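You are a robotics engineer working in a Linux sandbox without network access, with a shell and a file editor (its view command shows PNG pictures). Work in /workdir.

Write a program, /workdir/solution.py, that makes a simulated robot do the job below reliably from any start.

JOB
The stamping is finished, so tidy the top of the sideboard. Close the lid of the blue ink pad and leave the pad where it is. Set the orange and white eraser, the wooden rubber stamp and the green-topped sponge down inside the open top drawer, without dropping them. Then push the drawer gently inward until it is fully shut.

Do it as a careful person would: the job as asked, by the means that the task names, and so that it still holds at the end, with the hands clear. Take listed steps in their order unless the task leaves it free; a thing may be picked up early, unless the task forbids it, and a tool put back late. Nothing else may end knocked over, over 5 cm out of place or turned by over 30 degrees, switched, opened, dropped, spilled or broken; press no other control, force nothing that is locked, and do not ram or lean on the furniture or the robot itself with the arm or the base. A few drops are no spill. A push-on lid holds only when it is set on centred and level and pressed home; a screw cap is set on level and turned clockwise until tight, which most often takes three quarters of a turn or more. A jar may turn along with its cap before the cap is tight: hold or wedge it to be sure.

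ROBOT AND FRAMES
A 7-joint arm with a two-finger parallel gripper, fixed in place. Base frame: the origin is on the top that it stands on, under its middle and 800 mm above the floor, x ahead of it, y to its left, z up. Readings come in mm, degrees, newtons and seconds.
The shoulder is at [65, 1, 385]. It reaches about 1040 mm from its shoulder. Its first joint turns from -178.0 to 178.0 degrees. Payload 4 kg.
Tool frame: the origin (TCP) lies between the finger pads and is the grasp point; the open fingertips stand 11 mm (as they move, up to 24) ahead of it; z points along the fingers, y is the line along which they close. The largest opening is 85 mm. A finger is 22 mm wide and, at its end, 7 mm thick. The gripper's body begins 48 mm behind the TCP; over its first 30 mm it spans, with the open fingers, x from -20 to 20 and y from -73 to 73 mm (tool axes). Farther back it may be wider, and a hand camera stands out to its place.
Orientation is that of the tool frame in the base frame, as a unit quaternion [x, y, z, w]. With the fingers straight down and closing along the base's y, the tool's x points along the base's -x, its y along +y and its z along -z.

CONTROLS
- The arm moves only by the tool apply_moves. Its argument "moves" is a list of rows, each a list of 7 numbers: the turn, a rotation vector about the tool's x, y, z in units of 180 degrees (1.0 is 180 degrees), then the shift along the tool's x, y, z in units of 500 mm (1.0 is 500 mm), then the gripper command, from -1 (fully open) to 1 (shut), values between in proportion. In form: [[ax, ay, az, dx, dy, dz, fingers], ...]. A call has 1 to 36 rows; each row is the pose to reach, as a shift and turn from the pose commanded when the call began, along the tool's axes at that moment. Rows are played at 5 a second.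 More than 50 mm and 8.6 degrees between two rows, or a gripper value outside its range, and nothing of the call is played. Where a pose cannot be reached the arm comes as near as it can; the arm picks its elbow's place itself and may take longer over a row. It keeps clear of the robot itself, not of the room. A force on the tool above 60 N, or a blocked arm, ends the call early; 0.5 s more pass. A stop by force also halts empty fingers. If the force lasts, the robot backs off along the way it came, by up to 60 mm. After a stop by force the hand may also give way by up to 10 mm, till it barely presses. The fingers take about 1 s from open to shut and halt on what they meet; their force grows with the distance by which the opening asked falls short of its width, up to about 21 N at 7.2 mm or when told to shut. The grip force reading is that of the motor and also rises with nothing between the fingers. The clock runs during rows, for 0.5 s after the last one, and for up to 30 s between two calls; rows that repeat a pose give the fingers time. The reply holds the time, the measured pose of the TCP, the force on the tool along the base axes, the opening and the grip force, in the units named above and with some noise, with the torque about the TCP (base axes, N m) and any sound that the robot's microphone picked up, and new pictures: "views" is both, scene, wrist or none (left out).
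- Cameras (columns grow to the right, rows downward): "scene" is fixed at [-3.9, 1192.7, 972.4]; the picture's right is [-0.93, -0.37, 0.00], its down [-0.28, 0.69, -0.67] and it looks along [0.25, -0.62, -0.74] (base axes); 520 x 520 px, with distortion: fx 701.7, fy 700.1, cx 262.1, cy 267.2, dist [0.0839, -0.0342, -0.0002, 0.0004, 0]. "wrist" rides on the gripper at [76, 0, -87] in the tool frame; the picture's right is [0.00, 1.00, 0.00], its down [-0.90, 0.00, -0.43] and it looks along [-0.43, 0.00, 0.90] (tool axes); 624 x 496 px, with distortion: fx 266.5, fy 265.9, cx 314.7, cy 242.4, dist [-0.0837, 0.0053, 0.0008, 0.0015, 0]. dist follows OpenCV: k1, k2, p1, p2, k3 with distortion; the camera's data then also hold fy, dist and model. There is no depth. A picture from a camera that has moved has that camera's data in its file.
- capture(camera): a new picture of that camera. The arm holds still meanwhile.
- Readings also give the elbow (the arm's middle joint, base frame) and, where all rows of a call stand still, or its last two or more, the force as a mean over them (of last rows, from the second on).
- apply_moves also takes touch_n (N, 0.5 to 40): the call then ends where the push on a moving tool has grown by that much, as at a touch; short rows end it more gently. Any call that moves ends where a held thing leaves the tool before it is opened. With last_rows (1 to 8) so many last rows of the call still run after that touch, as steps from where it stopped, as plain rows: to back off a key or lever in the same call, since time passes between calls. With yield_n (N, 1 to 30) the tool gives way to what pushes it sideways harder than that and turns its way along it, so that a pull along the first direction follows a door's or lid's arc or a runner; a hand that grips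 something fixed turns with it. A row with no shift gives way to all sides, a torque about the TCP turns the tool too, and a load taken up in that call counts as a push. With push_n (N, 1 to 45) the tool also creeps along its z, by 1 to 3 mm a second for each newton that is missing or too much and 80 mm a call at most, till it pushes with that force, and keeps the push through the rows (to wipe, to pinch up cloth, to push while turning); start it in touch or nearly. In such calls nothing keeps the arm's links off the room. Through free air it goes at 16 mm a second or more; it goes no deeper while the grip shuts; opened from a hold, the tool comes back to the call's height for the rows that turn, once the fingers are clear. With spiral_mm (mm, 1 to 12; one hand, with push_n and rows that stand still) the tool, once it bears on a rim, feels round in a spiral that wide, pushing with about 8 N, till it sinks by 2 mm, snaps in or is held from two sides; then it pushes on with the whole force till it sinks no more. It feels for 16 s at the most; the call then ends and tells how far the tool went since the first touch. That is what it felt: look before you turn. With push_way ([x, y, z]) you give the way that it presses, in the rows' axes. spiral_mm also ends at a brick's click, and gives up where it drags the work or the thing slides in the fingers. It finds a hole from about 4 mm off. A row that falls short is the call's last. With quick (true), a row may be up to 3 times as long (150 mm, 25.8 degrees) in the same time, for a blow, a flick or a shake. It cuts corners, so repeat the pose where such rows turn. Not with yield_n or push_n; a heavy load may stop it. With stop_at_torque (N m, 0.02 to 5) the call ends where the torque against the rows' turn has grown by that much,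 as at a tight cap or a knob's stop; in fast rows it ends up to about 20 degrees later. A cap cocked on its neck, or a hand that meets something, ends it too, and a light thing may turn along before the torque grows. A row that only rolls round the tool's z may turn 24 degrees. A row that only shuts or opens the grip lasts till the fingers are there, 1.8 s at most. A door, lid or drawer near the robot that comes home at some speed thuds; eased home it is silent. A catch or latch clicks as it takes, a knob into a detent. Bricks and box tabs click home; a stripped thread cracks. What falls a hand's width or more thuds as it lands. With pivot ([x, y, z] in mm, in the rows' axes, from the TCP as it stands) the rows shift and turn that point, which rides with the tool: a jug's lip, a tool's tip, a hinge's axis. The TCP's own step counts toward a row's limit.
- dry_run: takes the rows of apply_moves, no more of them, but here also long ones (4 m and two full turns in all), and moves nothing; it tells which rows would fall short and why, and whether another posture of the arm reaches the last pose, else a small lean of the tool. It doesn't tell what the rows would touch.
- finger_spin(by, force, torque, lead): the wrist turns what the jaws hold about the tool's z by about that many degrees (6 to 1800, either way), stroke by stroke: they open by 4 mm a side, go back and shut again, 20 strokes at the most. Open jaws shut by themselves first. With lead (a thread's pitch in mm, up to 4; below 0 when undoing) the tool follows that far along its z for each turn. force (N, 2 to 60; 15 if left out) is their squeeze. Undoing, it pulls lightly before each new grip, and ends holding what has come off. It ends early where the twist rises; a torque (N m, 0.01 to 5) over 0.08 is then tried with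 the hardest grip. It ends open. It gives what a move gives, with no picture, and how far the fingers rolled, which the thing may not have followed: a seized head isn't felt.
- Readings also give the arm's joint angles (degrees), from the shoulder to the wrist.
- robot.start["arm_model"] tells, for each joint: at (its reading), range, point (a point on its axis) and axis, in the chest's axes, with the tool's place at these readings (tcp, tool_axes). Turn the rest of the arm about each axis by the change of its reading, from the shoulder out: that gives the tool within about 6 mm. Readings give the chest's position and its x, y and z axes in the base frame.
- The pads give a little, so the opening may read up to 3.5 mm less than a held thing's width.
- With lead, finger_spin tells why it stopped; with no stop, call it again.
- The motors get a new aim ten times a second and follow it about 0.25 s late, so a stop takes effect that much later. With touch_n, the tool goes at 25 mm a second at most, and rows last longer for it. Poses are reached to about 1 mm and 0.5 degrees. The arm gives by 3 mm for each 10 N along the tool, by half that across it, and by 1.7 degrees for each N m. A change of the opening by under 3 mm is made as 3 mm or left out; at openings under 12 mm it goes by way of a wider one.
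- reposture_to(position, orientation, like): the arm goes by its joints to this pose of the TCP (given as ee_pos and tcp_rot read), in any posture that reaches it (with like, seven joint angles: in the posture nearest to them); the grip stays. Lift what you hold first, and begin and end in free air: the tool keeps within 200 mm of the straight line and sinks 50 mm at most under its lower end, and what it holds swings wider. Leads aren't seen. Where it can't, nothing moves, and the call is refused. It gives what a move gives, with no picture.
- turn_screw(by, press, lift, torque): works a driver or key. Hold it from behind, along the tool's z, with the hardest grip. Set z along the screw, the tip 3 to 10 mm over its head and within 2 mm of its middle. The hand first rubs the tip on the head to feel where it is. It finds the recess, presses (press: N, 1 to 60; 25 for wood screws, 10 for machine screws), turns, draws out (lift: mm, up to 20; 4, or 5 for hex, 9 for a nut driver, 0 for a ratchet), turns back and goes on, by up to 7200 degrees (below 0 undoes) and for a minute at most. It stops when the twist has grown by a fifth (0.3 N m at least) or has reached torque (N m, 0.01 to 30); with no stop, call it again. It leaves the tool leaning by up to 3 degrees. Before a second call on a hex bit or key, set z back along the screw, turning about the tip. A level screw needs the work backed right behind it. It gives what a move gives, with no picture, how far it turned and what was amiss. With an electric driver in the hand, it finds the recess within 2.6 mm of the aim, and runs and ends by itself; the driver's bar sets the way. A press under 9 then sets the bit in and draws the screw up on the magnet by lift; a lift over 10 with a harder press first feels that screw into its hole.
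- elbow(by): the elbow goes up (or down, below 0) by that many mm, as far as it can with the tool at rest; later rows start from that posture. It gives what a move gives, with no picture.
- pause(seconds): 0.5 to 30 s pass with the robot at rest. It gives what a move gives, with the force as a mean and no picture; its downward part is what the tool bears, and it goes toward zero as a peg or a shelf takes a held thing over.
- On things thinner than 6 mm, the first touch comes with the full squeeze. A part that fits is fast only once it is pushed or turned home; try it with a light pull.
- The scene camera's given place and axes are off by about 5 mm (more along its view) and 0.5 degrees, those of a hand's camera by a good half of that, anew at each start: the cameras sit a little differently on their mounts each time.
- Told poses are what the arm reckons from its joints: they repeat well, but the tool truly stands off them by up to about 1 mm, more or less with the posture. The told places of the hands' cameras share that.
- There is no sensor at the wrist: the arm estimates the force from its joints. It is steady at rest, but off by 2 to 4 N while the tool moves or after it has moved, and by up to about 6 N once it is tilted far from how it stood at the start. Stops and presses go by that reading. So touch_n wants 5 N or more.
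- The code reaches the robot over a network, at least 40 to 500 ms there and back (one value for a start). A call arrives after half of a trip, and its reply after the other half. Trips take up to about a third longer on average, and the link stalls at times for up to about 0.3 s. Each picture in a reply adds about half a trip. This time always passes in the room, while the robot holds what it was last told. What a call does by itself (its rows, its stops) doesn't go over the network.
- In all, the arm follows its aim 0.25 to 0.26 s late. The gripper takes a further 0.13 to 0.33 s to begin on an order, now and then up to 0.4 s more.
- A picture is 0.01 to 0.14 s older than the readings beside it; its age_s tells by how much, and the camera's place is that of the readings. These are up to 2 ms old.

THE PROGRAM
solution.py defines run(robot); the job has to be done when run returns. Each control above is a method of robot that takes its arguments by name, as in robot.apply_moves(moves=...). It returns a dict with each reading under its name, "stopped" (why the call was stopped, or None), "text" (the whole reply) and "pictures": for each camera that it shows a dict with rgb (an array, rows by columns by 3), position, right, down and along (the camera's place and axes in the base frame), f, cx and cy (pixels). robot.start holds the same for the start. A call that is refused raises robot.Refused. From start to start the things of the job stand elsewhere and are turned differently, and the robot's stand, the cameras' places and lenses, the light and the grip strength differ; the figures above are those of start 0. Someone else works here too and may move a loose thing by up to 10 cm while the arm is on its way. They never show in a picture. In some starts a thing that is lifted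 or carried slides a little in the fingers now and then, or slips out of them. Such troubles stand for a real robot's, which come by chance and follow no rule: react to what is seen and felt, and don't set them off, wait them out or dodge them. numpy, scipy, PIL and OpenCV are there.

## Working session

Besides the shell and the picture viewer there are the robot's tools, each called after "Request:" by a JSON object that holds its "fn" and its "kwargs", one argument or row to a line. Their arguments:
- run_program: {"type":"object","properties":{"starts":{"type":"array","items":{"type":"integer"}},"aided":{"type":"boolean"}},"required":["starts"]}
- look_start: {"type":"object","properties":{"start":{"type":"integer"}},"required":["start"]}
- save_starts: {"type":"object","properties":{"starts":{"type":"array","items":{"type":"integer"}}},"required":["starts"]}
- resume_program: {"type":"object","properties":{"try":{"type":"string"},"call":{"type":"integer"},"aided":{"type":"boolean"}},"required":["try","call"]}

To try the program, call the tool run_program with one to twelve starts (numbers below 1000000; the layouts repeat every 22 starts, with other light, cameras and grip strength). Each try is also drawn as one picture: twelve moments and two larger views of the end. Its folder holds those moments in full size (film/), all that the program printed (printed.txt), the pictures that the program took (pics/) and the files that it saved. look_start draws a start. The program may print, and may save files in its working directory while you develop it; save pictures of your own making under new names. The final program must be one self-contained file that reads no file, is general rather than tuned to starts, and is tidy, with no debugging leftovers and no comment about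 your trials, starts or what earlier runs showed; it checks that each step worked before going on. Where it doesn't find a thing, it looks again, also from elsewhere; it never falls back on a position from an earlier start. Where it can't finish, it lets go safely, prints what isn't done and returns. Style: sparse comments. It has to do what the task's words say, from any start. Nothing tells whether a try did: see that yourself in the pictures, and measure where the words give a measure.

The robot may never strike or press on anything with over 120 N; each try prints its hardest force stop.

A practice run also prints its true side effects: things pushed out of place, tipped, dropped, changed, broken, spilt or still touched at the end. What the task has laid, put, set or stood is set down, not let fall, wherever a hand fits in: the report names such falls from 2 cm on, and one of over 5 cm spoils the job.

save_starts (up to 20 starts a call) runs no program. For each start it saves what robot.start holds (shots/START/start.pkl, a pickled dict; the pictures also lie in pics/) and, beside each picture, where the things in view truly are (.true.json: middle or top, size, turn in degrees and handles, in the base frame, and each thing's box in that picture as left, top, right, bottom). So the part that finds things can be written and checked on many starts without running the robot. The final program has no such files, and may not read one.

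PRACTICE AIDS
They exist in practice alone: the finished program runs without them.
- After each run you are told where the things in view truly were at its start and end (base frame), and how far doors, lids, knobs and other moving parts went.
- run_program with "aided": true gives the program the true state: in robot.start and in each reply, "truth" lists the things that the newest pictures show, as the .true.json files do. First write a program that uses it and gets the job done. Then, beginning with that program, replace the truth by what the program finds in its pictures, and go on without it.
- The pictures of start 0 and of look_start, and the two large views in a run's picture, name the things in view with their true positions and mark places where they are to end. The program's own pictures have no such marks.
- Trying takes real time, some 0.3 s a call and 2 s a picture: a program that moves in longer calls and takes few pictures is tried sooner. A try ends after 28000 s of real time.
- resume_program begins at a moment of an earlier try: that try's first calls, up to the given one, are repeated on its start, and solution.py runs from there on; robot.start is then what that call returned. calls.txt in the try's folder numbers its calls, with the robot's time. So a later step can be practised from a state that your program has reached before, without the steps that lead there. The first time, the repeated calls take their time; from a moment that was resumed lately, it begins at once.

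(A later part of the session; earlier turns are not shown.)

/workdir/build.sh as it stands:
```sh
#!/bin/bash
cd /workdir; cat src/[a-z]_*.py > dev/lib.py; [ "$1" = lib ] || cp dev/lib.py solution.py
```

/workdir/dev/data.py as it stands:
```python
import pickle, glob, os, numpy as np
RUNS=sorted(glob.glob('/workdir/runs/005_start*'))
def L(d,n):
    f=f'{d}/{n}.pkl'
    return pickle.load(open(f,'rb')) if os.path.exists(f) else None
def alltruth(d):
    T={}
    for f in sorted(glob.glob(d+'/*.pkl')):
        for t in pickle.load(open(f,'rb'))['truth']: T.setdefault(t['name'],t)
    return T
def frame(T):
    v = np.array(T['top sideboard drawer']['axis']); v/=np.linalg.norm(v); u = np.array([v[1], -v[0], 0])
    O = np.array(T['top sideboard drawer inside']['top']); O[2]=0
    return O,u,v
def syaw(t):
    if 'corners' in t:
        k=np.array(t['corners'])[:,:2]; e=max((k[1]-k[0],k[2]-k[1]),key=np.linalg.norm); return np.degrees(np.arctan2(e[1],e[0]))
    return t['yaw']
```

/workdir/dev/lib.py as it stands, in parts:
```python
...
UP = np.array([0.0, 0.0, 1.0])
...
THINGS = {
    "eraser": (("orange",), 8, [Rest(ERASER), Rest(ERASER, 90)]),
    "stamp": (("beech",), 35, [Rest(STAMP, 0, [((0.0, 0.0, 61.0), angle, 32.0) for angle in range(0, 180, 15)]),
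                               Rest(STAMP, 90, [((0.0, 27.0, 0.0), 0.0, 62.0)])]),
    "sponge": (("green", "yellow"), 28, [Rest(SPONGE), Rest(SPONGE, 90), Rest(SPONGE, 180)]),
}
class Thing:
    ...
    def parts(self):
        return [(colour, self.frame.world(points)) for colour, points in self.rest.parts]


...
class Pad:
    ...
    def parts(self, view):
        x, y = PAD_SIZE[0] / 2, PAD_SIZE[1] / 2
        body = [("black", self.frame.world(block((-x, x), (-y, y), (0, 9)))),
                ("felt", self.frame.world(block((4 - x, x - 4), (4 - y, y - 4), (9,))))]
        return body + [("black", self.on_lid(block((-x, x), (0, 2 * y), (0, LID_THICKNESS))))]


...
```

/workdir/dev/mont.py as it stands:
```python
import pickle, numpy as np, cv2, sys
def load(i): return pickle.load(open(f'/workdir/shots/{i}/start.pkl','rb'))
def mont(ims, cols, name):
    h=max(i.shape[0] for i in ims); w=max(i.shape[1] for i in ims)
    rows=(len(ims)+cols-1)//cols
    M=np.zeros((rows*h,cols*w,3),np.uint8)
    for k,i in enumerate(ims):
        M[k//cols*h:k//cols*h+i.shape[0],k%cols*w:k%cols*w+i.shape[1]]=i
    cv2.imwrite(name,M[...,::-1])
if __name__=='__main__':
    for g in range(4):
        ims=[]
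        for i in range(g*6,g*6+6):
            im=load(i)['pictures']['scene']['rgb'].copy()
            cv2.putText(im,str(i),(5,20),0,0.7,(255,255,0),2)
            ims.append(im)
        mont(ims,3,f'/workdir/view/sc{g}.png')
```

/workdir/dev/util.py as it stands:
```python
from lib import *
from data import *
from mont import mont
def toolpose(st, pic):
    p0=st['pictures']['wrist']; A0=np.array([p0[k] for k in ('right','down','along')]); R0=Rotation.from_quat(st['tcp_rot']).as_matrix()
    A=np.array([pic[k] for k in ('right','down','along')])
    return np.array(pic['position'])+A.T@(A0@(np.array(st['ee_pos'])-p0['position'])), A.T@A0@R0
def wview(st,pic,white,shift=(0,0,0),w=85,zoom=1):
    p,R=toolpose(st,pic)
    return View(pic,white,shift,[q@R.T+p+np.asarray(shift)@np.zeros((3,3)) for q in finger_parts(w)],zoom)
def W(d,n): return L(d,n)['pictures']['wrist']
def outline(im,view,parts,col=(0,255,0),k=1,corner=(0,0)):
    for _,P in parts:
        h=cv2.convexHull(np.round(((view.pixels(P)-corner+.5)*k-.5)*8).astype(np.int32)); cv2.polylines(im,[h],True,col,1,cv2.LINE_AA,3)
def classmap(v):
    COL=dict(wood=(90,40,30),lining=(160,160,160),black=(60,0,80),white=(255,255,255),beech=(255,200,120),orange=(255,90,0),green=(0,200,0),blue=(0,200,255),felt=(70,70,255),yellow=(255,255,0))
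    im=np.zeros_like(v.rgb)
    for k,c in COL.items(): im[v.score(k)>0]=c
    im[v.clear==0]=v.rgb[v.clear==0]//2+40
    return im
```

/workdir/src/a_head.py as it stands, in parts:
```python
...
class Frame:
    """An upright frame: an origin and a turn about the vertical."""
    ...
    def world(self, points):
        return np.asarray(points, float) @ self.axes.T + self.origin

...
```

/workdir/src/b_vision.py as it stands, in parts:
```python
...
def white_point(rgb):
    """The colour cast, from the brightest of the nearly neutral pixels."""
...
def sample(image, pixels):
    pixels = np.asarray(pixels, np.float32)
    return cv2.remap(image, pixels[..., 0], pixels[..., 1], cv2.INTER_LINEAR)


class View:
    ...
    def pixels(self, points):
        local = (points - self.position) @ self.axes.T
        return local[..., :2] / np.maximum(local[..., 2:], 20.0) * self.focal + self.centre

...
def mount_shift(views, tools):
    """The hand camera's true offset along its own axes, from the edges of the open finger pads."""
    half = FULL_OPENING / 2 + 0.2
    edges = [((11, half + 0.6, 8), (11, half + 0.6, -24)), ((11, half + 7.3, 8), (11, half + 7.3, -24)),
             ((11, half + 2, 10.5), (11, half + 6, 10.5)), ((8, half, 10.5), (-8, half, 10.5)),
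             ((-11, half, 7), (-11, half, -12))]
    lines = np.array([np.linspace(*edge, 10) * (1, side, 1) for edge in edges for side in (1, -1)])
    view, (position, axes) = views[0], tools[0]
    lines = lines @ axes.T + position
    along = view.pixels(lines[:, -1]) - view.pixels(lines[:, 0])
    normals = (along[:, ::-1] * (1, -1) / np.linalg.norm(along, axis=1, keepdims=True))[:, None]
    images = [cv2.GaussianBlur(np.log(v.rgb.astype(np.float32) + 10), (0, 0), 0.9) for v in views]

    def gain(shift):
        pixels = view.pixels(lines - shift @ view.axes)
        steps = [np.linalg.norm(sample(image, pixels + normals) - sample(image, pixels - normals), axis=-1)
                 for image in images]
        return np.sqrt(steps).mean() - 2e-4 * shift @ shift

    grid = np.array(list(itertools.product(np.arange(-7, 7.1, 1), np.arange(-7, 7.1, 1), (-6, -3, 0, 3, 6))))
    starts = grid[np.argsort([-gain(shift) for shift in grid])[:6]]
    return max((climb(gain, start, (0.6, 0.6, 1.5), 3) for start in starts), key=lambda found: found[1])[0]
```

```bash
cd /workdir/dev; cat > t8.py <<'E'
from util import *
for d in RUNS[2:8]:
    st=L(d,'start');p0=st['pictures']['wrist']; R0=Rotation.from_quat(st['tcp_rot']).as_matrix()
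    print(d[-2:],(R0.T@(p0['position']-np.array(st['ee_pos']))).round(1),*[(L(d,n)['R'].T@(W(d,n)['position']-L(d,n)['p'])).round(1) for n in ('s1','s2','pad','aser','onge')])
E
python3 t8.py
```

```text
47 [ 76.4   1.3 -86.7] [ 76.4  -1.  -86.6] [ 76.1  -1.6 -86.6] [ 77.3   0.1 -87. ] [ 75.9  -1.1 -86.6] [ 76.6  -1.5 -87. ]
49 [ 78.    0.3 -86.6] [ 75.   -1.4 -86.8] [ 75.1  -1.3 -86.7] [ 77.7  -1.1 -86.8] [ 76.   -1.  -86.7] [ 75.5  -0.5 -86.8]
52 [ 75.5  -1.7 -86.8] [ 75.6   1.7 -87. ] [ 75.7   1.2 -86.9] [ 74.8  -0.6 -86.7] [ 75.4   1.7 -86.5] [ 76.1   1.5 -86.7]
53 [ 75.9  -1.  -86.9] [ 76.    1.1 -86.8] [ 76.1   0.7 -86.6] [ 75.   -0.3 -86.6] [ 75.8   1.1 -86.2] [ 76.2   1.1 -86.5]
57 [ 75.1  -0.2 -86.5] [ 77.5  -0.1 -86.5] [ 77.1  -0.8 -86.3] [ 76.9   1.  -86.5] [ 77.7  -0.1 -86.9] [ 77.4  -0.6 -86.4]
58 [ 75.5   0.8 -86.8] [ 77.2   0.  -86.7] [ 76.2   0.6 -86.5] [ 76.2   1.  -87. ] [ 76.5   1.4 -86.8] [ 77.3  -0.2 -86.7]
```

```bash
cd /workdir; cd dev; python3 - <<'E'
s=open('util.py').read()
s=s.replace("""    return np.array(pic['position'])+A.T@(A0@(np.array(st['ee_pos'])-p0['position'])), A.T@A0@R0""","""    R=A.T@A0@R0
    return np.array(pic['position'])-R@[76,0,-86.7], R""")
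open('util.py','w').write(s)
E
python3 t5.py >/dev/null; python3 t7.py | cut -c1-90
```

```text
45 5 finger [-1.8 -0.9 -6.4] extra [1.  0.5 2. ] [-0.02  0.04  0.19] rms 0.48 told [ 77.  
46 8 finger [ 0.  -0.7  3. ] extra [ 1.9  1.9 -0.4] [0.01 0.43 0.2 ] rms 0.7 told [ 75.   
47 8 finger [-0.2  2.1  1.5] extra [1.  3.7 1.7] [-0.55 -0.13 -0.16] rms 0.61 told [ 76.4 
49 7 finger [0.5 1.8 4.1] extra [3.  1.9 2.4] [-0.32  0.29  0.05] rms 0.38 told [ 78.    0
52 7 finger [ 0.5 -2.7  7.7] extra [0.5 0.6 0.5] [0.15 0.09 0.42] rms 0.74 told [ 75.5  -1
53 9 finger [-2.6 -1.2  0.4] extra [0.2 0.8 0.7] [ 0.03  0.2  -0.31] rms 0.68 told [ 75.9 
57 10 finger [-1.3 -3.7 -5.2] extra [1.1 2.7 2.6] [-0.06  0.15  0.25] rms 0.89 told [ 75.1
58 11 finger [ 0.8 -2.2 -0.8] extra [ 1.6 -0.4  1.3] [0.66 0.29 0.21] rms 0.97 told [ 75.5
59 7 finger [ 1.8 -3.8 -2.8] extra [0.8 0.1 1.2] [ 0.55 -0.01 -0.04] rms 0.54 told [ 74.9 
61 8 finger [ 1.9 -0.  -0.8] extra [-0.6  0.6  2.1] [-0.13  0.09  0.22] rms 0.62 told [ 75
62 8 finger [ 1.9 -0.3  2.1] extra [1.1 1.7 1.9] [ 0.2   0.   -0.09] rms 0.68 told [ 76.7 
63 9 finger [ 0.8  0.3 -0.8] extra [0.6 2.1 2.6] [-0.15 -0.11 -0.23] rms 0.72 told [ 76.  
```

```bash
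cd /workdir; python3 - <<'E'
p='src/b_vision.py'; s=open(p).read()
s=s.replace('''    edges = [((11, half + 0.6, 8), (11, half + 0.6, -24)), ((11, half + 7.3, 8), (11, half + 7.3, -24)),
             ((11, half + 2, 10.5), (11, half + 6, 10.5)), ((8, half, 10.5), (-8, half, 10.5)),
             ((-11, half, 7), (-11, half, -12))]
''','''    near, far, end = 9.2, -12.8, 11.3
    edges = [((near, half + 0.6, 9), (near, half + 0.6, -23)), ((near, half + 7.3, 9), (near, half + 7.3, -23)),
             ((near, half + 2, end), (near, half + 6, end)), ((near - 3, half, end), (far + 3, half, end)),
             ((far, half, 8), (far, half, -11))]
''')
open(p,'w').write(s)
E
./build.sh lib; cd dev; python3 t5.py >/dev/null; cat > t9.py <<'E'
from util import *
from cam import Cam, tri
SH=pickle.load(open('sh.pkl','rb'))
ims=[]
for d in RUNS[2:8]:
    st=L(d,'start'); wh=white_point(W(d,'s1')['rgb']); T=alltruth(d)
    for n,tn,key in (('stamp','rubber stamp','s1'),('stamp','rubber stamp','pad'),('eraser','eraser','aser')):
        V=wview(st,W(d,key),wh,SH[d]); tt=T[tn]; th=Thing(n,THINGS[n][2][0],Frame(*tt['centre'][:2],tt['yaw']))
        c=V.pixels(np.array(tt['centre'])).astype(int); h=60 if n=='stamp' else 40; k=140/h; c=np.clip(c,h,V.size-h)-h
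        im=cv2.resize(V.rgb[c[1]:c[1]+2*h,c[0]:c[0]+2*h],(280,280),interpolation=cv2.INTER_CUBIC); outline(im,V,th.parts(),k=k,corner=c); ims.append(im)
        if n=='eraser':
            a,b,v=[sample(x.astype(np.float32),V.pixels(th.frame.world([[(s*22,0,12) for s in (1,-1)]])))[0].round(2) for x in V.logs]; print(a,b,v)
mont(ims[0::3]+ims[1::3]+ims[2::3],6,'/workdir/view/a.png')
# drawer orthos at several heights
ims=[]
d=RUNS[3]; st=L(d,'start'); wh=white_point(W(d,'s1')['rgb']); T=alltruth(d); O,u,v=frame(T)
for d in RUNS[1:7]:
  st=L(d,'start'); wh=white_point(W(d,'s1')['rgb']); T=alltruth(d); O,u,v=frame(T)
  V=wview(st,W(d,'s1'),wh,SH[d]); g=np.log(V.rgb.astype(np.float32).mean(2)+5)
  def prof(P0,dirn,along,span,rng):
    t=np.arange(*rng,0.5); pts=P0+t[:,None,None]*dirn+np.linspace(*span,40)[None,:,None]*along
    p=sample(g,V.pixels(pts)).mean(1); dp=np.gradient(p); k=[i for i in range(1,len(t)-1) if abs(dp[i])>0.025 and abs(dp[i])>=abs(dp[i-1]) and abs(dp[i])>abs(dp[i+1])]
    return ' '.join(f"{t[i]:.0f}{'+' if dp[i]>0 else '-'}" for i in k)
  print(d[-2:],'edge',prof(O,v,u,(-130,30),(-40,0)),'| front',prof(O-32*UP,v,u,(-100,100),(150,210)),'| rim v',prof(O-122*UP,v,u,(-100,100),(150,180)),'| rim u',prof(O-122*UP,u,v,(20,130),(170,230)),'/',prof(O-122*UP,u,v,(20,130),(-230,-170)),'| floor u',prof(O-224*UP,u,v,(20,130),(170,200)),'/',prof(O-224*UP,u,v,(20,130),(-200,-170)),'| panel',prof(O-32*UP,u,v,(174,186),(210,240)),prof(O-32*UP,u,v,(174,186),(-240,-210)))
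  V=wview(st,W(d,'s2'),wh,SH[d]); g=np.log(V.rgb.astype(np.float32).mean(2)+5)
  print('   edge',prof(O,v,u,(-100,100),(-40,0)),'| front',prof(O-32*UP,v,u,(-100,100),(150,210)),'| rim v',prof(O-122*UP,v,u,(-100,100),(145,180)),'| rim u',prof(O-122*UP,u,v,(90,140),(170,250)),'| wall',prof(O,v,u,(100,250),(-460,-400)),'| panel',prof(O-32*UP,u,v,(174,186),(210,240)))
E
python3 t9.py
```

```text
[-0.    0.61] [0.02 1.02] [1.15 0.44]
[0.01 0.69] [0.03 1.02] [1.02 0.03]
[0.01 0.69] [0.03 1.19] [1.17 0.32]
[0.01 0.68] [0.02 1.17] [1.16 0.23]
[0.01 0.71] [0.03 1.17] [ 1.04 -0.04]
[0.01 0.69] [0.02 1.34] [1.06 0.26]
46 edge -21+ -18- -14+ | front 152- 174+ | rim v 162+ 174- | rim u 188+ 192- 202+ 204- 208+ 212- 215+ / -215- -212+ -208- -204+ -194+ -188- | floor u 184- / -185+ | panel 232+ -232-
   edge -20+ | front 178+ | rim v 166+ 179- | rim u 187+ 190- 197- 199+ 204- 206- 208+ 210+ 211+ | wall -444- -436+ | panel 229+
47 edge -18+ -14- -10+ | front 157- 178+ | rim v 166+ 178- | rim u 188+ 190- 202+ 204- 206+ 212- 215+ / -216- -212+ -207- -202+ -190- | floor u 182- 184- / -188+ -186+ | panel  -233-
   edge -16+ | front 182+ | rim v 170+ | rim u 186+ 189- 194- 198+ 203- 206+ | wall -440- -432+ | panel 226+
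49 edge -20+ -17- -12+ | front 154- 176+ | rim v 164+ 175- | rim u 188+ 199- 200- 204- 208+ 212- 216+ / -216- -212+ -206- -202+ -195+ -190- | floor u 184- / -186+ -184+ | panel  -234-
   edge -18+ | front 179+ | rim v 167+ | rim u 194- 197+ 199+ 202- 206+ 208+ | wall -442- -434+ | panel 224+ 225+ 228+
52 edge -22+ -19- -14+ | front 152- 174+ 190- | rim v 162+ 173- | rim u 188+ 192- 202+ 204- 208+ 212- 214+ / -216- -214- -212+ -210+ -206- -202+ -194+ -190- -188- | floor u 183- 184- / -186+ -185+ | panel 230- 232+ -232-
   edge -20+ | front 178+ | rim v 166+ 178- | rim u 188+ 192- 198- 202+ 204- 208+ | wall -446- -437+ | panel 231+
53 edge -22+ -18- -14+ | front 154- 174+ | rim v 162+ 174- | rim u 187+ 193- 204- 206+ 212- 215+ / -216- -212+ -210+ -208- -206- -202+ -188- | floor u 182- 184- / -185+ -183+ | panel  -232-
   edge -20+ | front 176+ | rim v 164+ 177- | rim u 183+ 185+ 194- 197+ 200- 202- 206+ | wall -443- -436+ | panel 226+ 228+
57 edge -20+ -18- -13+ | front 154- 175+ | rim v 162+ 174- | rim u 190+ 194- 204+ 206- 210+ 215- 218+ / -214- -210+ -208+ -204- -200+ -187- | floor u 186- 187- / -184+ -182+ | panel  -230-
   edge -19+ | front 178+ | rim v 166+ | rim u 190+ 199- 202+ 208- 210+ 212+ | wall -444- -436+ | panel 229+ 232+
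```

View /workdir/view/a.png

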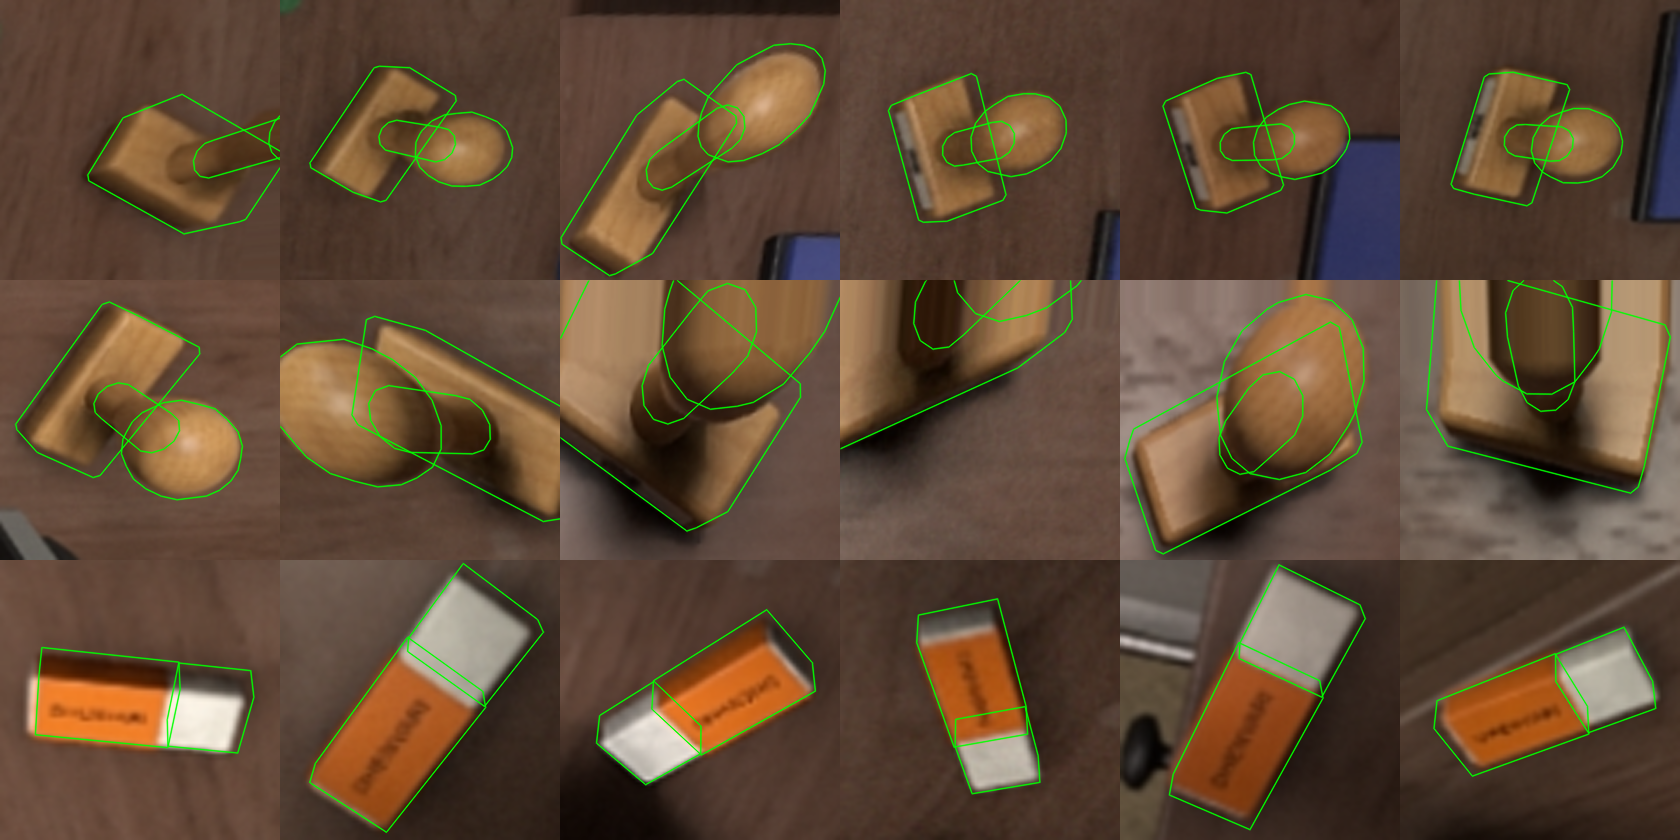

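```bash
cd /workdir; ls; cat build.sh; ls dev src; wc -l src/*
```

```text
build.sh
dev
pics
runs
shots
solution.py
src
start0
view
#!/bin/bash
cd /workdir; cat src/[a-z]_*.py > dev/lib.py; [ "$1" = lib ] || cp dev/lib.py solution.py
dev:
base.py
cam.py
data.py
lib.py
m.py
mont.py
mp.py
sh.pkl
t1.py
t2.py
t3.py
t4.py
t5.py
t6.py
t7.py
t8.py
t9.py
util.py

src:
a_head.py
b_vision.py
c_things.py
   98 src/a_head.py
  178 src/b_vision.py
  149 src/c_things.py
  425 total
```

```bash
cd /workdir; cat src/a_head.py src/b_vision.py src/c_things.py
```

```text
"""Tidy the sideboard: shut the ink pad, set three things down in the drawer, shut the drawer.

Lengths are in mm, angles in degrees. A tool pose is (x, y, z, yaw, pitch, roll): with pitch and
roll at zero the fingers point down and the tool's x (the camera's side) points along yaw.
"""
import itertools

import cv2
import numpy as np
from scipy.spatial.transform import Rotation

UP = np.array([0.0, 0.0, 1.0])
FULL_OPENING = 85.0

# The sideboard, in its own frame: x along the front edge of the top, from the drawer's middle,
# y outward from that edge. The drawer's y values count from the outer face of its front.
TOP_DEPTH, TOP_THICKNESS = 417.0, 25.0
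SHUT_FACE = -10.0
FRONT_HALF, FRONT_THICKNESS, FRONT_TOP = 224.0, 20.0, -32.0
INSIDE_HALF, INSIDE_FRONT, INSIDE_BACK = 185.0, -31.0, -350.0
DRAWER_RIM, DRAWER_FLOOR, RAIL_TOP = -122.0, -224.0, -80.0

PAD_SIZE = (110.0, 72.0, 12.0)
HINGE_HEIGHT, LID_THICKNESS = 8.0, 7.0
CUP_RADIUS, CUP_HEIGHT = 39.0, 93.0


class Unfinished(Exception):
    """A step could not be completed."""


def wrap(angle):
    return (angle + 180.0) % 360.0 - 180.0


def heading(vector):
    return np.degrees(np.arctan2(vector[1], vector[0]))


def turn(axis, angle):
    c, s = np.cos(np.radians(angle)), np.sin(np.radians(angle))
    return np.array({"x": [[1, 0, 0], [0, c, -s], [0, s, c]],
                     "y": [[c, 0, s], [0, 1, 0], [-s, 0, c]],
                     "z": [[c, -s, 0], [s, c, 0], [0, 0, 1]]}[axis])


def tool_axes(yaw, pitch=0.0, roll=0.0):
    return turn("z", yaw) @ np.diag([1.0, -1.0, -1.0]) @ turn("y", pitch) @ turn("x", roll)


def block(x, y, z):
    return np.array(list(itertools.product(x, y, z)), float)


def drum(radius, heights, sides=12):
    angles = np.linspace(0, 2 * np.pi, sides, endpoint=False)
    return np.array([(radius * np.cos(a), radius * np.sin(a), z) for z in heights for a in angles])


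def ball(radius, height):
    return np.concatenate([drum(radius * np.cos(a), [height + radius * np.sin(a)], 16)
                           for a in np.radians(np.arange(-75, 76, 25))])


def rounded(length, width, heights, cut):
    x, y = length / 2, width / 2
    return np.r_[block((-x, x), (cut - y, y - cut), heights), block((cut - x, x - cut), (-y, y), heights)]


class Frame:
    """An upright frame: an origin and a turn about the vertical."""

    def __init__(self, x, y, yaw, z=0.0):
        self.origin, self.yaw, self.axes = np.array([x, y, z], float), yaw, turn("z", yaw)

    def world(self, points):
        return np.asarray(points, float) @ self.axes.T + self.origin

    def local(self, points):
        return (np.asarray(points, float) - self.origin) @ self.axes


def fingertip(opening):
    """How far the fingertips stand ahead of the TCP."""
    return np.sqrt(57.5 ** 2 - (opening / 2 - 5.5) ** 2) - 33.0


def finger_parts(opening):
    """Convex parts of the fingers and the palm in the tool frame."""
    half, tip = opening / 2, fingertip(opening)
    knuckle = max(63.0 + 7.0 * opening / FULL_OPENING, half + 30.0)
    outline = [(half, tip - 37), (half + 9, tip - 35), (half + 31, tip - 48), (knuckle, -68),
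               (knuckle, -92), (8, -80)]
    finger = [block((-11, 11), (half, half + 7.5), (tip - 38, tip)),
              np.array([(x, y, z) for x in (-19, 19) for y, z in outline])]
    return finger + [part * (1, -1, 1) for part in finger] + [block((-20, 20), (-38, 38), (-85, -52))]


# ---------------------------------------------------------------- pictures

def least(*values):
    return np.minimum.reduce(values)


def ramp(value, width):
    return np.clip(value / width, -1.0, 1.0)


# Scores from -1 to 1, of a = log(red / green), b = log(green / blue) and the log brightness
# relative to the sideboard's wood.
COLOURS = {
    "wood": lambda a, b, _: ramp(least(a - 0.9 * b - 0.02, a - 0.05), 0.04),
    "beech": lambda a, b, v: ramp(least(b - 0.95 * a, b - 0.2, a - 0.14, a - 0.35 * b, 0.56 - a, (v + 0.9) / 8), 0.04),
    "orange": lambda a, b, v: ramp(least(a - 0.4, b - 0.28, (v + 0.9) / 4), 0.05),
    "yellow": lambda a, b, _: ramp(least(b - 0.45, 0.35 * b - a, a + 0.1), 0.06),
    "green": lambda a, b, _: ramp(least(-a - 0.1, b - a - 0.3), 0.08),
    "felt": lambda a, b, _: ramp(least(-b - 0.27, a - 0.5 * b), 0.08),
    "blue": lambda a, b, _: ramp(-b - 0.25, 0.1),
    "black": lambda a, b, v: ramp(least(0.14 - a - b, b + 0.3, (0.1 - v) / 4), 0.06),
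    "white": lambda a, b, v: ramp(least(0.09 - np.hypot(a, b), (v - 0.3) / 4), 0.04),
    "lining": lambda a, b, v: ramp(np.maximum(least(0.075 - np.hypot(a, b), v / 4), b - 0.6), 0.04),
}


def log_colours(rgb):
    logs = np.log(cv2.GaussianBlur(rgb.astype(np.float32), (0, 0), 0.8) + 4.0)
    return logs[..., 0] - logs[..., 1], logs[..., 1] - logs[..., 2], logs[..., 1]


def white_point(rgb):
    """The colour cast, from the brightest of the nearly neutral pixels."""
    a, b, value = log_colours(rgb)
    neutral = (np.hypot(a - 0.04, b - 0.06) < 0.22) & (rgb.max(axis=2) < 250)
    if not neutral.any():
        return 0.0, 0.0
    bright = neutral & (value >= np.percentile(value[neutral], 92))
    return float(np.median(a[bright])), float(np.median(b[bright]))


def sample(image, pixels):
    pixels = np.asarray(pixels, np.float32)
    return cv2.remap(image, pixels[..., 0], pixels[..., 1], cv2.INTER_LINEAR)


class View:
    """A picture without distortion, with its camera and the pixels that show the room."""

    def __init__(self, picture, white, shift=(0.0, 0.0, 0.0), hidden=(), zoom=1.0):
        self.axes = np.array([picture[key] for key in ("right", "down", "along")], float)
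        self.position = np.array(picture["position"], float) + np.asarray(shift) @ self.axes
        rgb = np.asarray(picture["rgb"])
        lens = np.array([[picture["f"], 0, picture["cx"]], [0, picture.get("fy", picture["f"]), picture["cy"]], [0, 0, 1]])
        self.size = np.round(np.array(rgb.shape[1::-1]) * 1.2 * zoom).astype(int)
        self.focal, self.centre = picture["f"] * zoom, self.size / 2.0
        ideal = np.array([[self.focal, 0, self.centre[0]], [0, self.focal, self.centre[1]], [0, 0, 1]])
        lookup = cv2.initUndistortRectifyMap(lens, np.array(picture.get("dist", [0] * 5), float), None, ideal,
                                             tuple(self.size), cv2.CV_32FC1)
        if zoom < 1:
            rgb = cv2.GaussianBlur(rgb, (0, 0), 0.4 / zoom)
        self.rgb = cv2.remap(rgb, *lookup, cv2.INTER_LINEAR, borderMode=cv2.BORDER_REPLICATE)
        self.clear = cv2.remap(np.ones(rgb.shape[:2], np.uint8), *lookup, cv2.INTER_NEAREST)
        self.hide(hidden)
        a, b, value = log_colours(self.rgb)
        a, b = a - white[0], b - white[1]
        wood = (COLOURS["wood"](a, b, value) > 0.5) & (self.clear > 0)
        self.logs = a, b, value - np.median(value[wood] if wood.sum() > 200 else value)
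        self.scores = {}

    def hide(self, parts):
        mask = np.zeros_like(self.clear)
        for points in parts:
            self.fill(mask, points, 1)
        self.clear[cv2.dilate(mask, np.ones((7, 7), np.uint8)) > 0] = 0
        self.scores = {}

    def score(self, colour):
        if colour not in self.scores:
            self.scores[colour] = (COLOURS[colour](*self.logs) * self.clear).astype(np.float32)
        return self.scores[colour]

    def pixels(self, points):
        local = (points - self.position) @ self.axes.T
        return local[..., :2] / np.maximum(local[..., 2:], 20.0) * self.focal + self.centre

    def point(self, pixels, height):
        """Where the rays through these pixels meet a level plane."""
        flat = (np.asarray(pixels, float) - self.centre) / self.focal
        rays = flat @ self.axes[:2] + self.axes[2]
        return self.position + rays * (height - self.position[2]) / np.minimum(rays[..., 2:], -1e-3)

    def fill(self, canvas, points, value, corner=(0, 0)):
        outline = cv2.convexHull(np.round((self.pixels(points) - corner) * 8).astype(np.int32))
        cv2.fillConvexPoly(canvas, outline, value, cv2.LINE_8, 3)

    def match(self, parts):
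        """Summed colour score under the parts, painted in their order, and the pixels seen of them."""
        pixels = self.pixels(np.concatenate([points for _, points in parts]))
        x0, y0 = np.maximum(pixels.min(axis=0), 0).astype(int)
        x1, y1 = np.minimum(pixels.max(axis=0) + 2, self.size).astype(int)
        if x1 <= x0 or y1 <= y0:
            return 0.0, 0.0
        colours = list(dict.fromkeys(colour for colour, _ in parts))
        labels = np.zeros((y1 - y0, x1 - x0), np.uint8)
        for colour, points in parts:
            self.fill(labels, points, colours.index(colour) + 1, (x0, y0))
        total = sum(self.score(colour)[y0:y1, x0:x1][labels == k + 1].sum()
                    for k, colour in enumerate(colours) if colour)
        return float(total), float(np.count_nonzero(labels * self.clear[y0:y1, x0:x1]))

    def blobs(self, colour, height, least_area):
        """Middles of the patches of a colour on a level plane, largest first."""
        mask = cv2.morphologyEx((self.score(colour) > 0).astype(np.uint8), cv2.MORPH_OPEN, np.ones((3, 3), np.uint8))
        _, _, stats, middles = cv2.connectedComponentsWithStats(mask)
        points = self.point(middles[1:], height)
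        areas = stats[1:, cv2.CC_STAT_AREA] * ((points - self.position) @ self.axes[2] / self.focal) ** 2
        return [points[k] for k in np.argsort(-areas) if areas[k] > least_area]


def climb(gain, start, steps, halvings):
    """Pattern search for a maximum."""
    best, steps = np.array(start, float), np.array(steps, float)
    value = gain(best)
    for _ in range(halvings + 1):
        for _ in range(12):
            before = value
            for step in np.diag(steps)[steps != 0]:
                for trial in (best + step, best - step):
                    result = gain(trial)
                    if result > value:
                        best, value = trial, result
                        break
            if value == before:
                break
        steps = steps / 2
    return best, value


def fit(views, paint, starts, steps, halvings=4):
    """The parameters at which paint(parameters, view) suits the views best, and how well (1 is perfect)."""
    def gain(parameters):
        return sum(view.match(paint(parameters, view))[0] for view in views)

    rough = max((climb(gain, start, steps, 1) for start in starts), key=lambda found: found[1])[0]
    best, value = climb(gain, rough, np.array(steps) / 2, halvings - 1)
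    return best, value / max(sum(view.match(paint(best, view))[1] for view in views), 60.0)


def far_first(parts, view):
    return sorted(parts, key=lambda part: -np.linalg.norm(part[1].mean(axis=0) - view.position))


def mount_shift(views, tools):
    """The hand camera's true offset along its own axes, from the edges of the open finger pads."""
    half = FULL_OPENING / 2 + 0.2
    near, far, end = 9.2, -12.8, 11.3
    edges = [((near, half + 0.6, 9), (near, half + 0.6, -23)), ((near, half + 7.3, 9), (near, half + 7.3, -23)),
             ((near, half + 2, end), (near, half + 6, end)), ((near - 3, half, end), (far + 3, half, end)),
             ((far, half, 8), (far, half, -11))]
    lines = np.array([np.linspace(*edge, 10) * (1, side, 1) for edge in edges for side in (1, -1)])
    view, (position, axes) = views[0], tools[0]
    lines = lines @ axes.T + position
    along = view.pixels(lines[:, -1]) - view.pixels(lines[:, 0])
    normals = (along[:, ::-1] * (1, -1) / np.linalg.norm(along, axis=1, keepdims=True))[:, None]
    images = [cv2.GaussianBlur(np.log(v.rgb.astype(np.float32) + 10), (0, 0), 0.9) for v in views]

    def gain(shift):
        pixels = view.pixels(lines - shift @ view.axes)
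        steps = [np.linalg.norm(sample(image, pixels + normals) - sample(image, pixels - normals), axis=-1)
                 for image in images]
        return np.sqrt(steps).mean() - 2e-4 * shift @ shift

    grid = np.array(list(itertools.product(np.arange(-7, 7.1, 1), np.arange(-7, 7.1, 1), (-6, -3, 0, 3, 6))))
    starts = grid[np.argsort([-gain(shift) for shift in grid])[:6]]
    return max((climb(gain, start, (0.6, 0.6, 1.5), 3) for start in starts), key=lambda found: found[1])[0]


# ---------------------------------------------------------------- what is in the room

class Rest:
    """One way in which a thing can lie, with its grips as (point, closing direction, width)."""

    def __init__(self, parts, tipped=0.0, grips=None):
        parts = [(colour, points @ turn("x", tipped).T) for colour, points in parts]
        corners = np.concatenate([points for _, points in parts])
        low, high = corners.min(axis=0), corners.max(axis=0)
        foot = np.r_[(low + high)[:2] / 2, low[2]]
        self.parts = [(colour, points - foot) for colour, points in parts]
        self.size, self.tipped = high - low, tipped
        self.grips = grips or [((0.0, 0.0, 0.0), 90.0 * k, self.size[k]) for k in (1, 0) if self.size[k] < 70]


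ERASER = [("white", block((9.5, 31), (-11, 11), (0, 12))), ("orange", block((-30.5, 9.5), (-11.3, 11.3), (0, 12.3)))]
SPONGE = [("yellow", rounded(90, 60, (0, 23), 4)), ("green", rounded(90, 60, (24, 32), 4))]
STAMP = [("beech", rounded(62, 32, (4, 21), 2)), ("beech", drum(8, (21, 48))), ("beech", ball(16.5, 61))]
STAMP[0][1][STAMP[0][1][:, 2] < 5, 2] = 0

# For each thing: its telling colours, the height at which they show, and the ways it can lie.
THINGS = {
    "eraser": (("orange",), 8, [Rest(ERASER), Rest(ERASER, 90)]),
    "stamp": (("beech",), 35, [Rest(STAMP, 0, [((0.0, 0.0, 61.0), angle, 32.0) for angle in range(0, 180, 15)]),
                               Rest(STAMP, 90, [((0.0, 27.0, 0.0), 0.0, 62.0)])]),
    "sponge": (("green", "yellow"), 28, [Rest(SPONGE), Rest(SPONGE, 90), Rest(SPONGE, 180)]),
}


class Thing:
    def __init__(self, name, rest, frame, quality=1.0):
        self.name, self.rest, self.frame, self.quality = name, rest, frame, quality

    def parts(self):
        return [(colour, self.frame.world(points)) for colour, points in self.rest.parts]


def fit_thing(name, rest, views, starts, floor, steps=(8, 8, 16)):
    def paint(place, view):
        return far_first(Thing(name, rest, Frame(*place, floor)).parts(), view)

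    place, quality = fit(views, paint, starts, steps)
    return Thing(name, rest, Frame(*place, floor), quality)


def explained(thing, views):
    """The share of the thing's colours round it that its outline covers."""
    inside = around = 0
    for view in views:
        patch = np.logical_or.reduce([view.score(colour) > 0.5 for colour in THINGS[thing.name][0]])
        outline = np.zeros_like(view.clear)
        for _, points in thing.parts():
            view.fill(outline, points, 1)
        reach = int(12 * view.focal / np.linalg.norm(thing.frame.origin - view.position)) + 2
        inside += np.count_nonzero(patch & (cv2.dilate(outline, np.ones((3, 3), np.uint8)) > 0))
        around += np.count_nonzero(patch & (cv2.dilate(outline, np.ones((2 * reach + 1,) * 2, np.uint8)) > 0))
    return inside / max(around, 1)


def find_thing(name, views, floor, allowed):
    """The best match for a thing that lies on a level floor where allowed(point) holds, or None."""
    colours, height, rests = THINGS[name]
    spots = []
    for view, colour in itertools.product(views, colours):
        for point in view.blobs(colour, floor + height, 200)[:6]:
            if allowed(point) and all(np.linalg.norm(point - spot) > 30 for spot in spots):
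                spots.append(point)
    found = []
    for rest in rests:
        for spot in spots[:8]:
            thing = fit_thing(name, rest, views, [(*spot[:2], yaw) for yaw in range(0, 360, 45)], floor)
            thing.quality *= explained(thing, views) * (0.92 if rest.tipped else 1.0)
            found += [thing] if allowed(thing.frame.origin) else []
        if found and max(thing.quality for thing in found) > 0.75:
            break
    best = max(found, key=lambda thing: thing.quality, default=None)
    return best if best and best.quality > 0.45 else None


class Pad:
    """The ink pad; its frame's y points from the hinge to the front."""

    def __init__(self, x, y, yaw, angle):
        self.frame, self.angle = Frame(x, y, yaw), angle
        self.hinge = np.array([0, -PAD_SIZE[1] / 2, HINGE_HEIGHT])

    def on_lid(self, points, angle=None):
        return self.frame.world(np.asarray(points) @ turn("x", self.angle if angle is None else angle).T + self.hinge)

    def parts(self, view):
        x, y = PAD_SIZE[0] / 2, PAD_SIZE[1] / 2
        body = [("black", self.frame.world(block((-x, x), (-y, y), (0, 9)))),
                ("felt", self.frame.world(block((4 - x, x - 4), (4 - y, y - 4), (9,))))]
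        return body + [("black", self.on_lid(block((-x, x), (0, 2 * y), (0, LID_THICKNESS))))]


def fit_pad(views, starts, steps=(8, 8, 12, 12)):
    place, quality = fit(views, lambda place, view: Pad(*place).parts(view), starts, steps)
    return Pad(*place), quality


def find_pad(views, allowed):
    spots = [point for view in views for point in view.blobs("felt", 9, 1500)[:2] if allowed(point)]
    starts = [(*spot[:2], yaw, 100) for spot in spots for yaw in range(0, 360, 30)]
    if not starts:
        return None
    pad, quality = fit_pad(views, starts)
    return pad if quality > 0.55 else None


class Sideboard:
    def __init__(self, x, y, yaw, pulled):
        self.frame, self.face = Frame(x, y, yaw), SHUT_FACE + pulled

    def parts(self, view):
        wall = INSIDE_HALF + 6
        box = block((-wall, wall), (max(self.face - 290, -90), self.face - FRONT_THICKNESS - 3), (DRAWER_FLOOR, DRAWER_RIM))
        front = block((-FRONT_HALF, FRONT_HALF), (self.face - FRONT_THICKNESS, self.face), (DRAWER_FLOOR - 15, FRONT_TOP))
        top = block((-260, 260), (-130, 0), (-TOP_THICKNESS, 0))
        parts = [("lining", box), ("wood", front)]
        if self.frame.local(view.position)[1] < self.face - FRONT_THICKNESS:
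            parts.reverse()
        return [(colour, self.frame.world(points)) for colour, points in parts + [("wood", top)]]

    def on_top(self, point, margin=0.0):
        x, y, _ = self.frame.local(point)
        return -TOP_DEPTH - margin < y < margin and abs(x) < 700

    def in_drawer(self, point):
        x, y, _ = self.frame.local(point)
        return abs(x) < INSIDE_HALF and INSIDE_BACK < y - self.face < INSIDE_FRONT


def fit_sideboard(views, starts, steps):
    place, quality = fit(views, lambda place, view: Sideboard(*place).parts(view), starts, steps, 5)
    return Sideboard(*place), quality


def find_sideboard(views):
    """A rough place of the open drawer, from its light lining between the wood of top and front."""
    spots = [point for view in views for point in view.blobs("lining", DRAWER_RIM - 30, 8000)[:4]
             if 200 < np.hypot(*point[:2]) < 1100]
    starts = [(*Frame(*spot[:2], yaw).world((0, -50, 0))[:2], yaw, 200) for spot in spots for yaw in range(0, 360, 30)]
    if not starts:
        return None
    board, quality = fit_sideboard(views, starts, (40, 40, 14, 0))
    return board if quality > 0.45 else None
```

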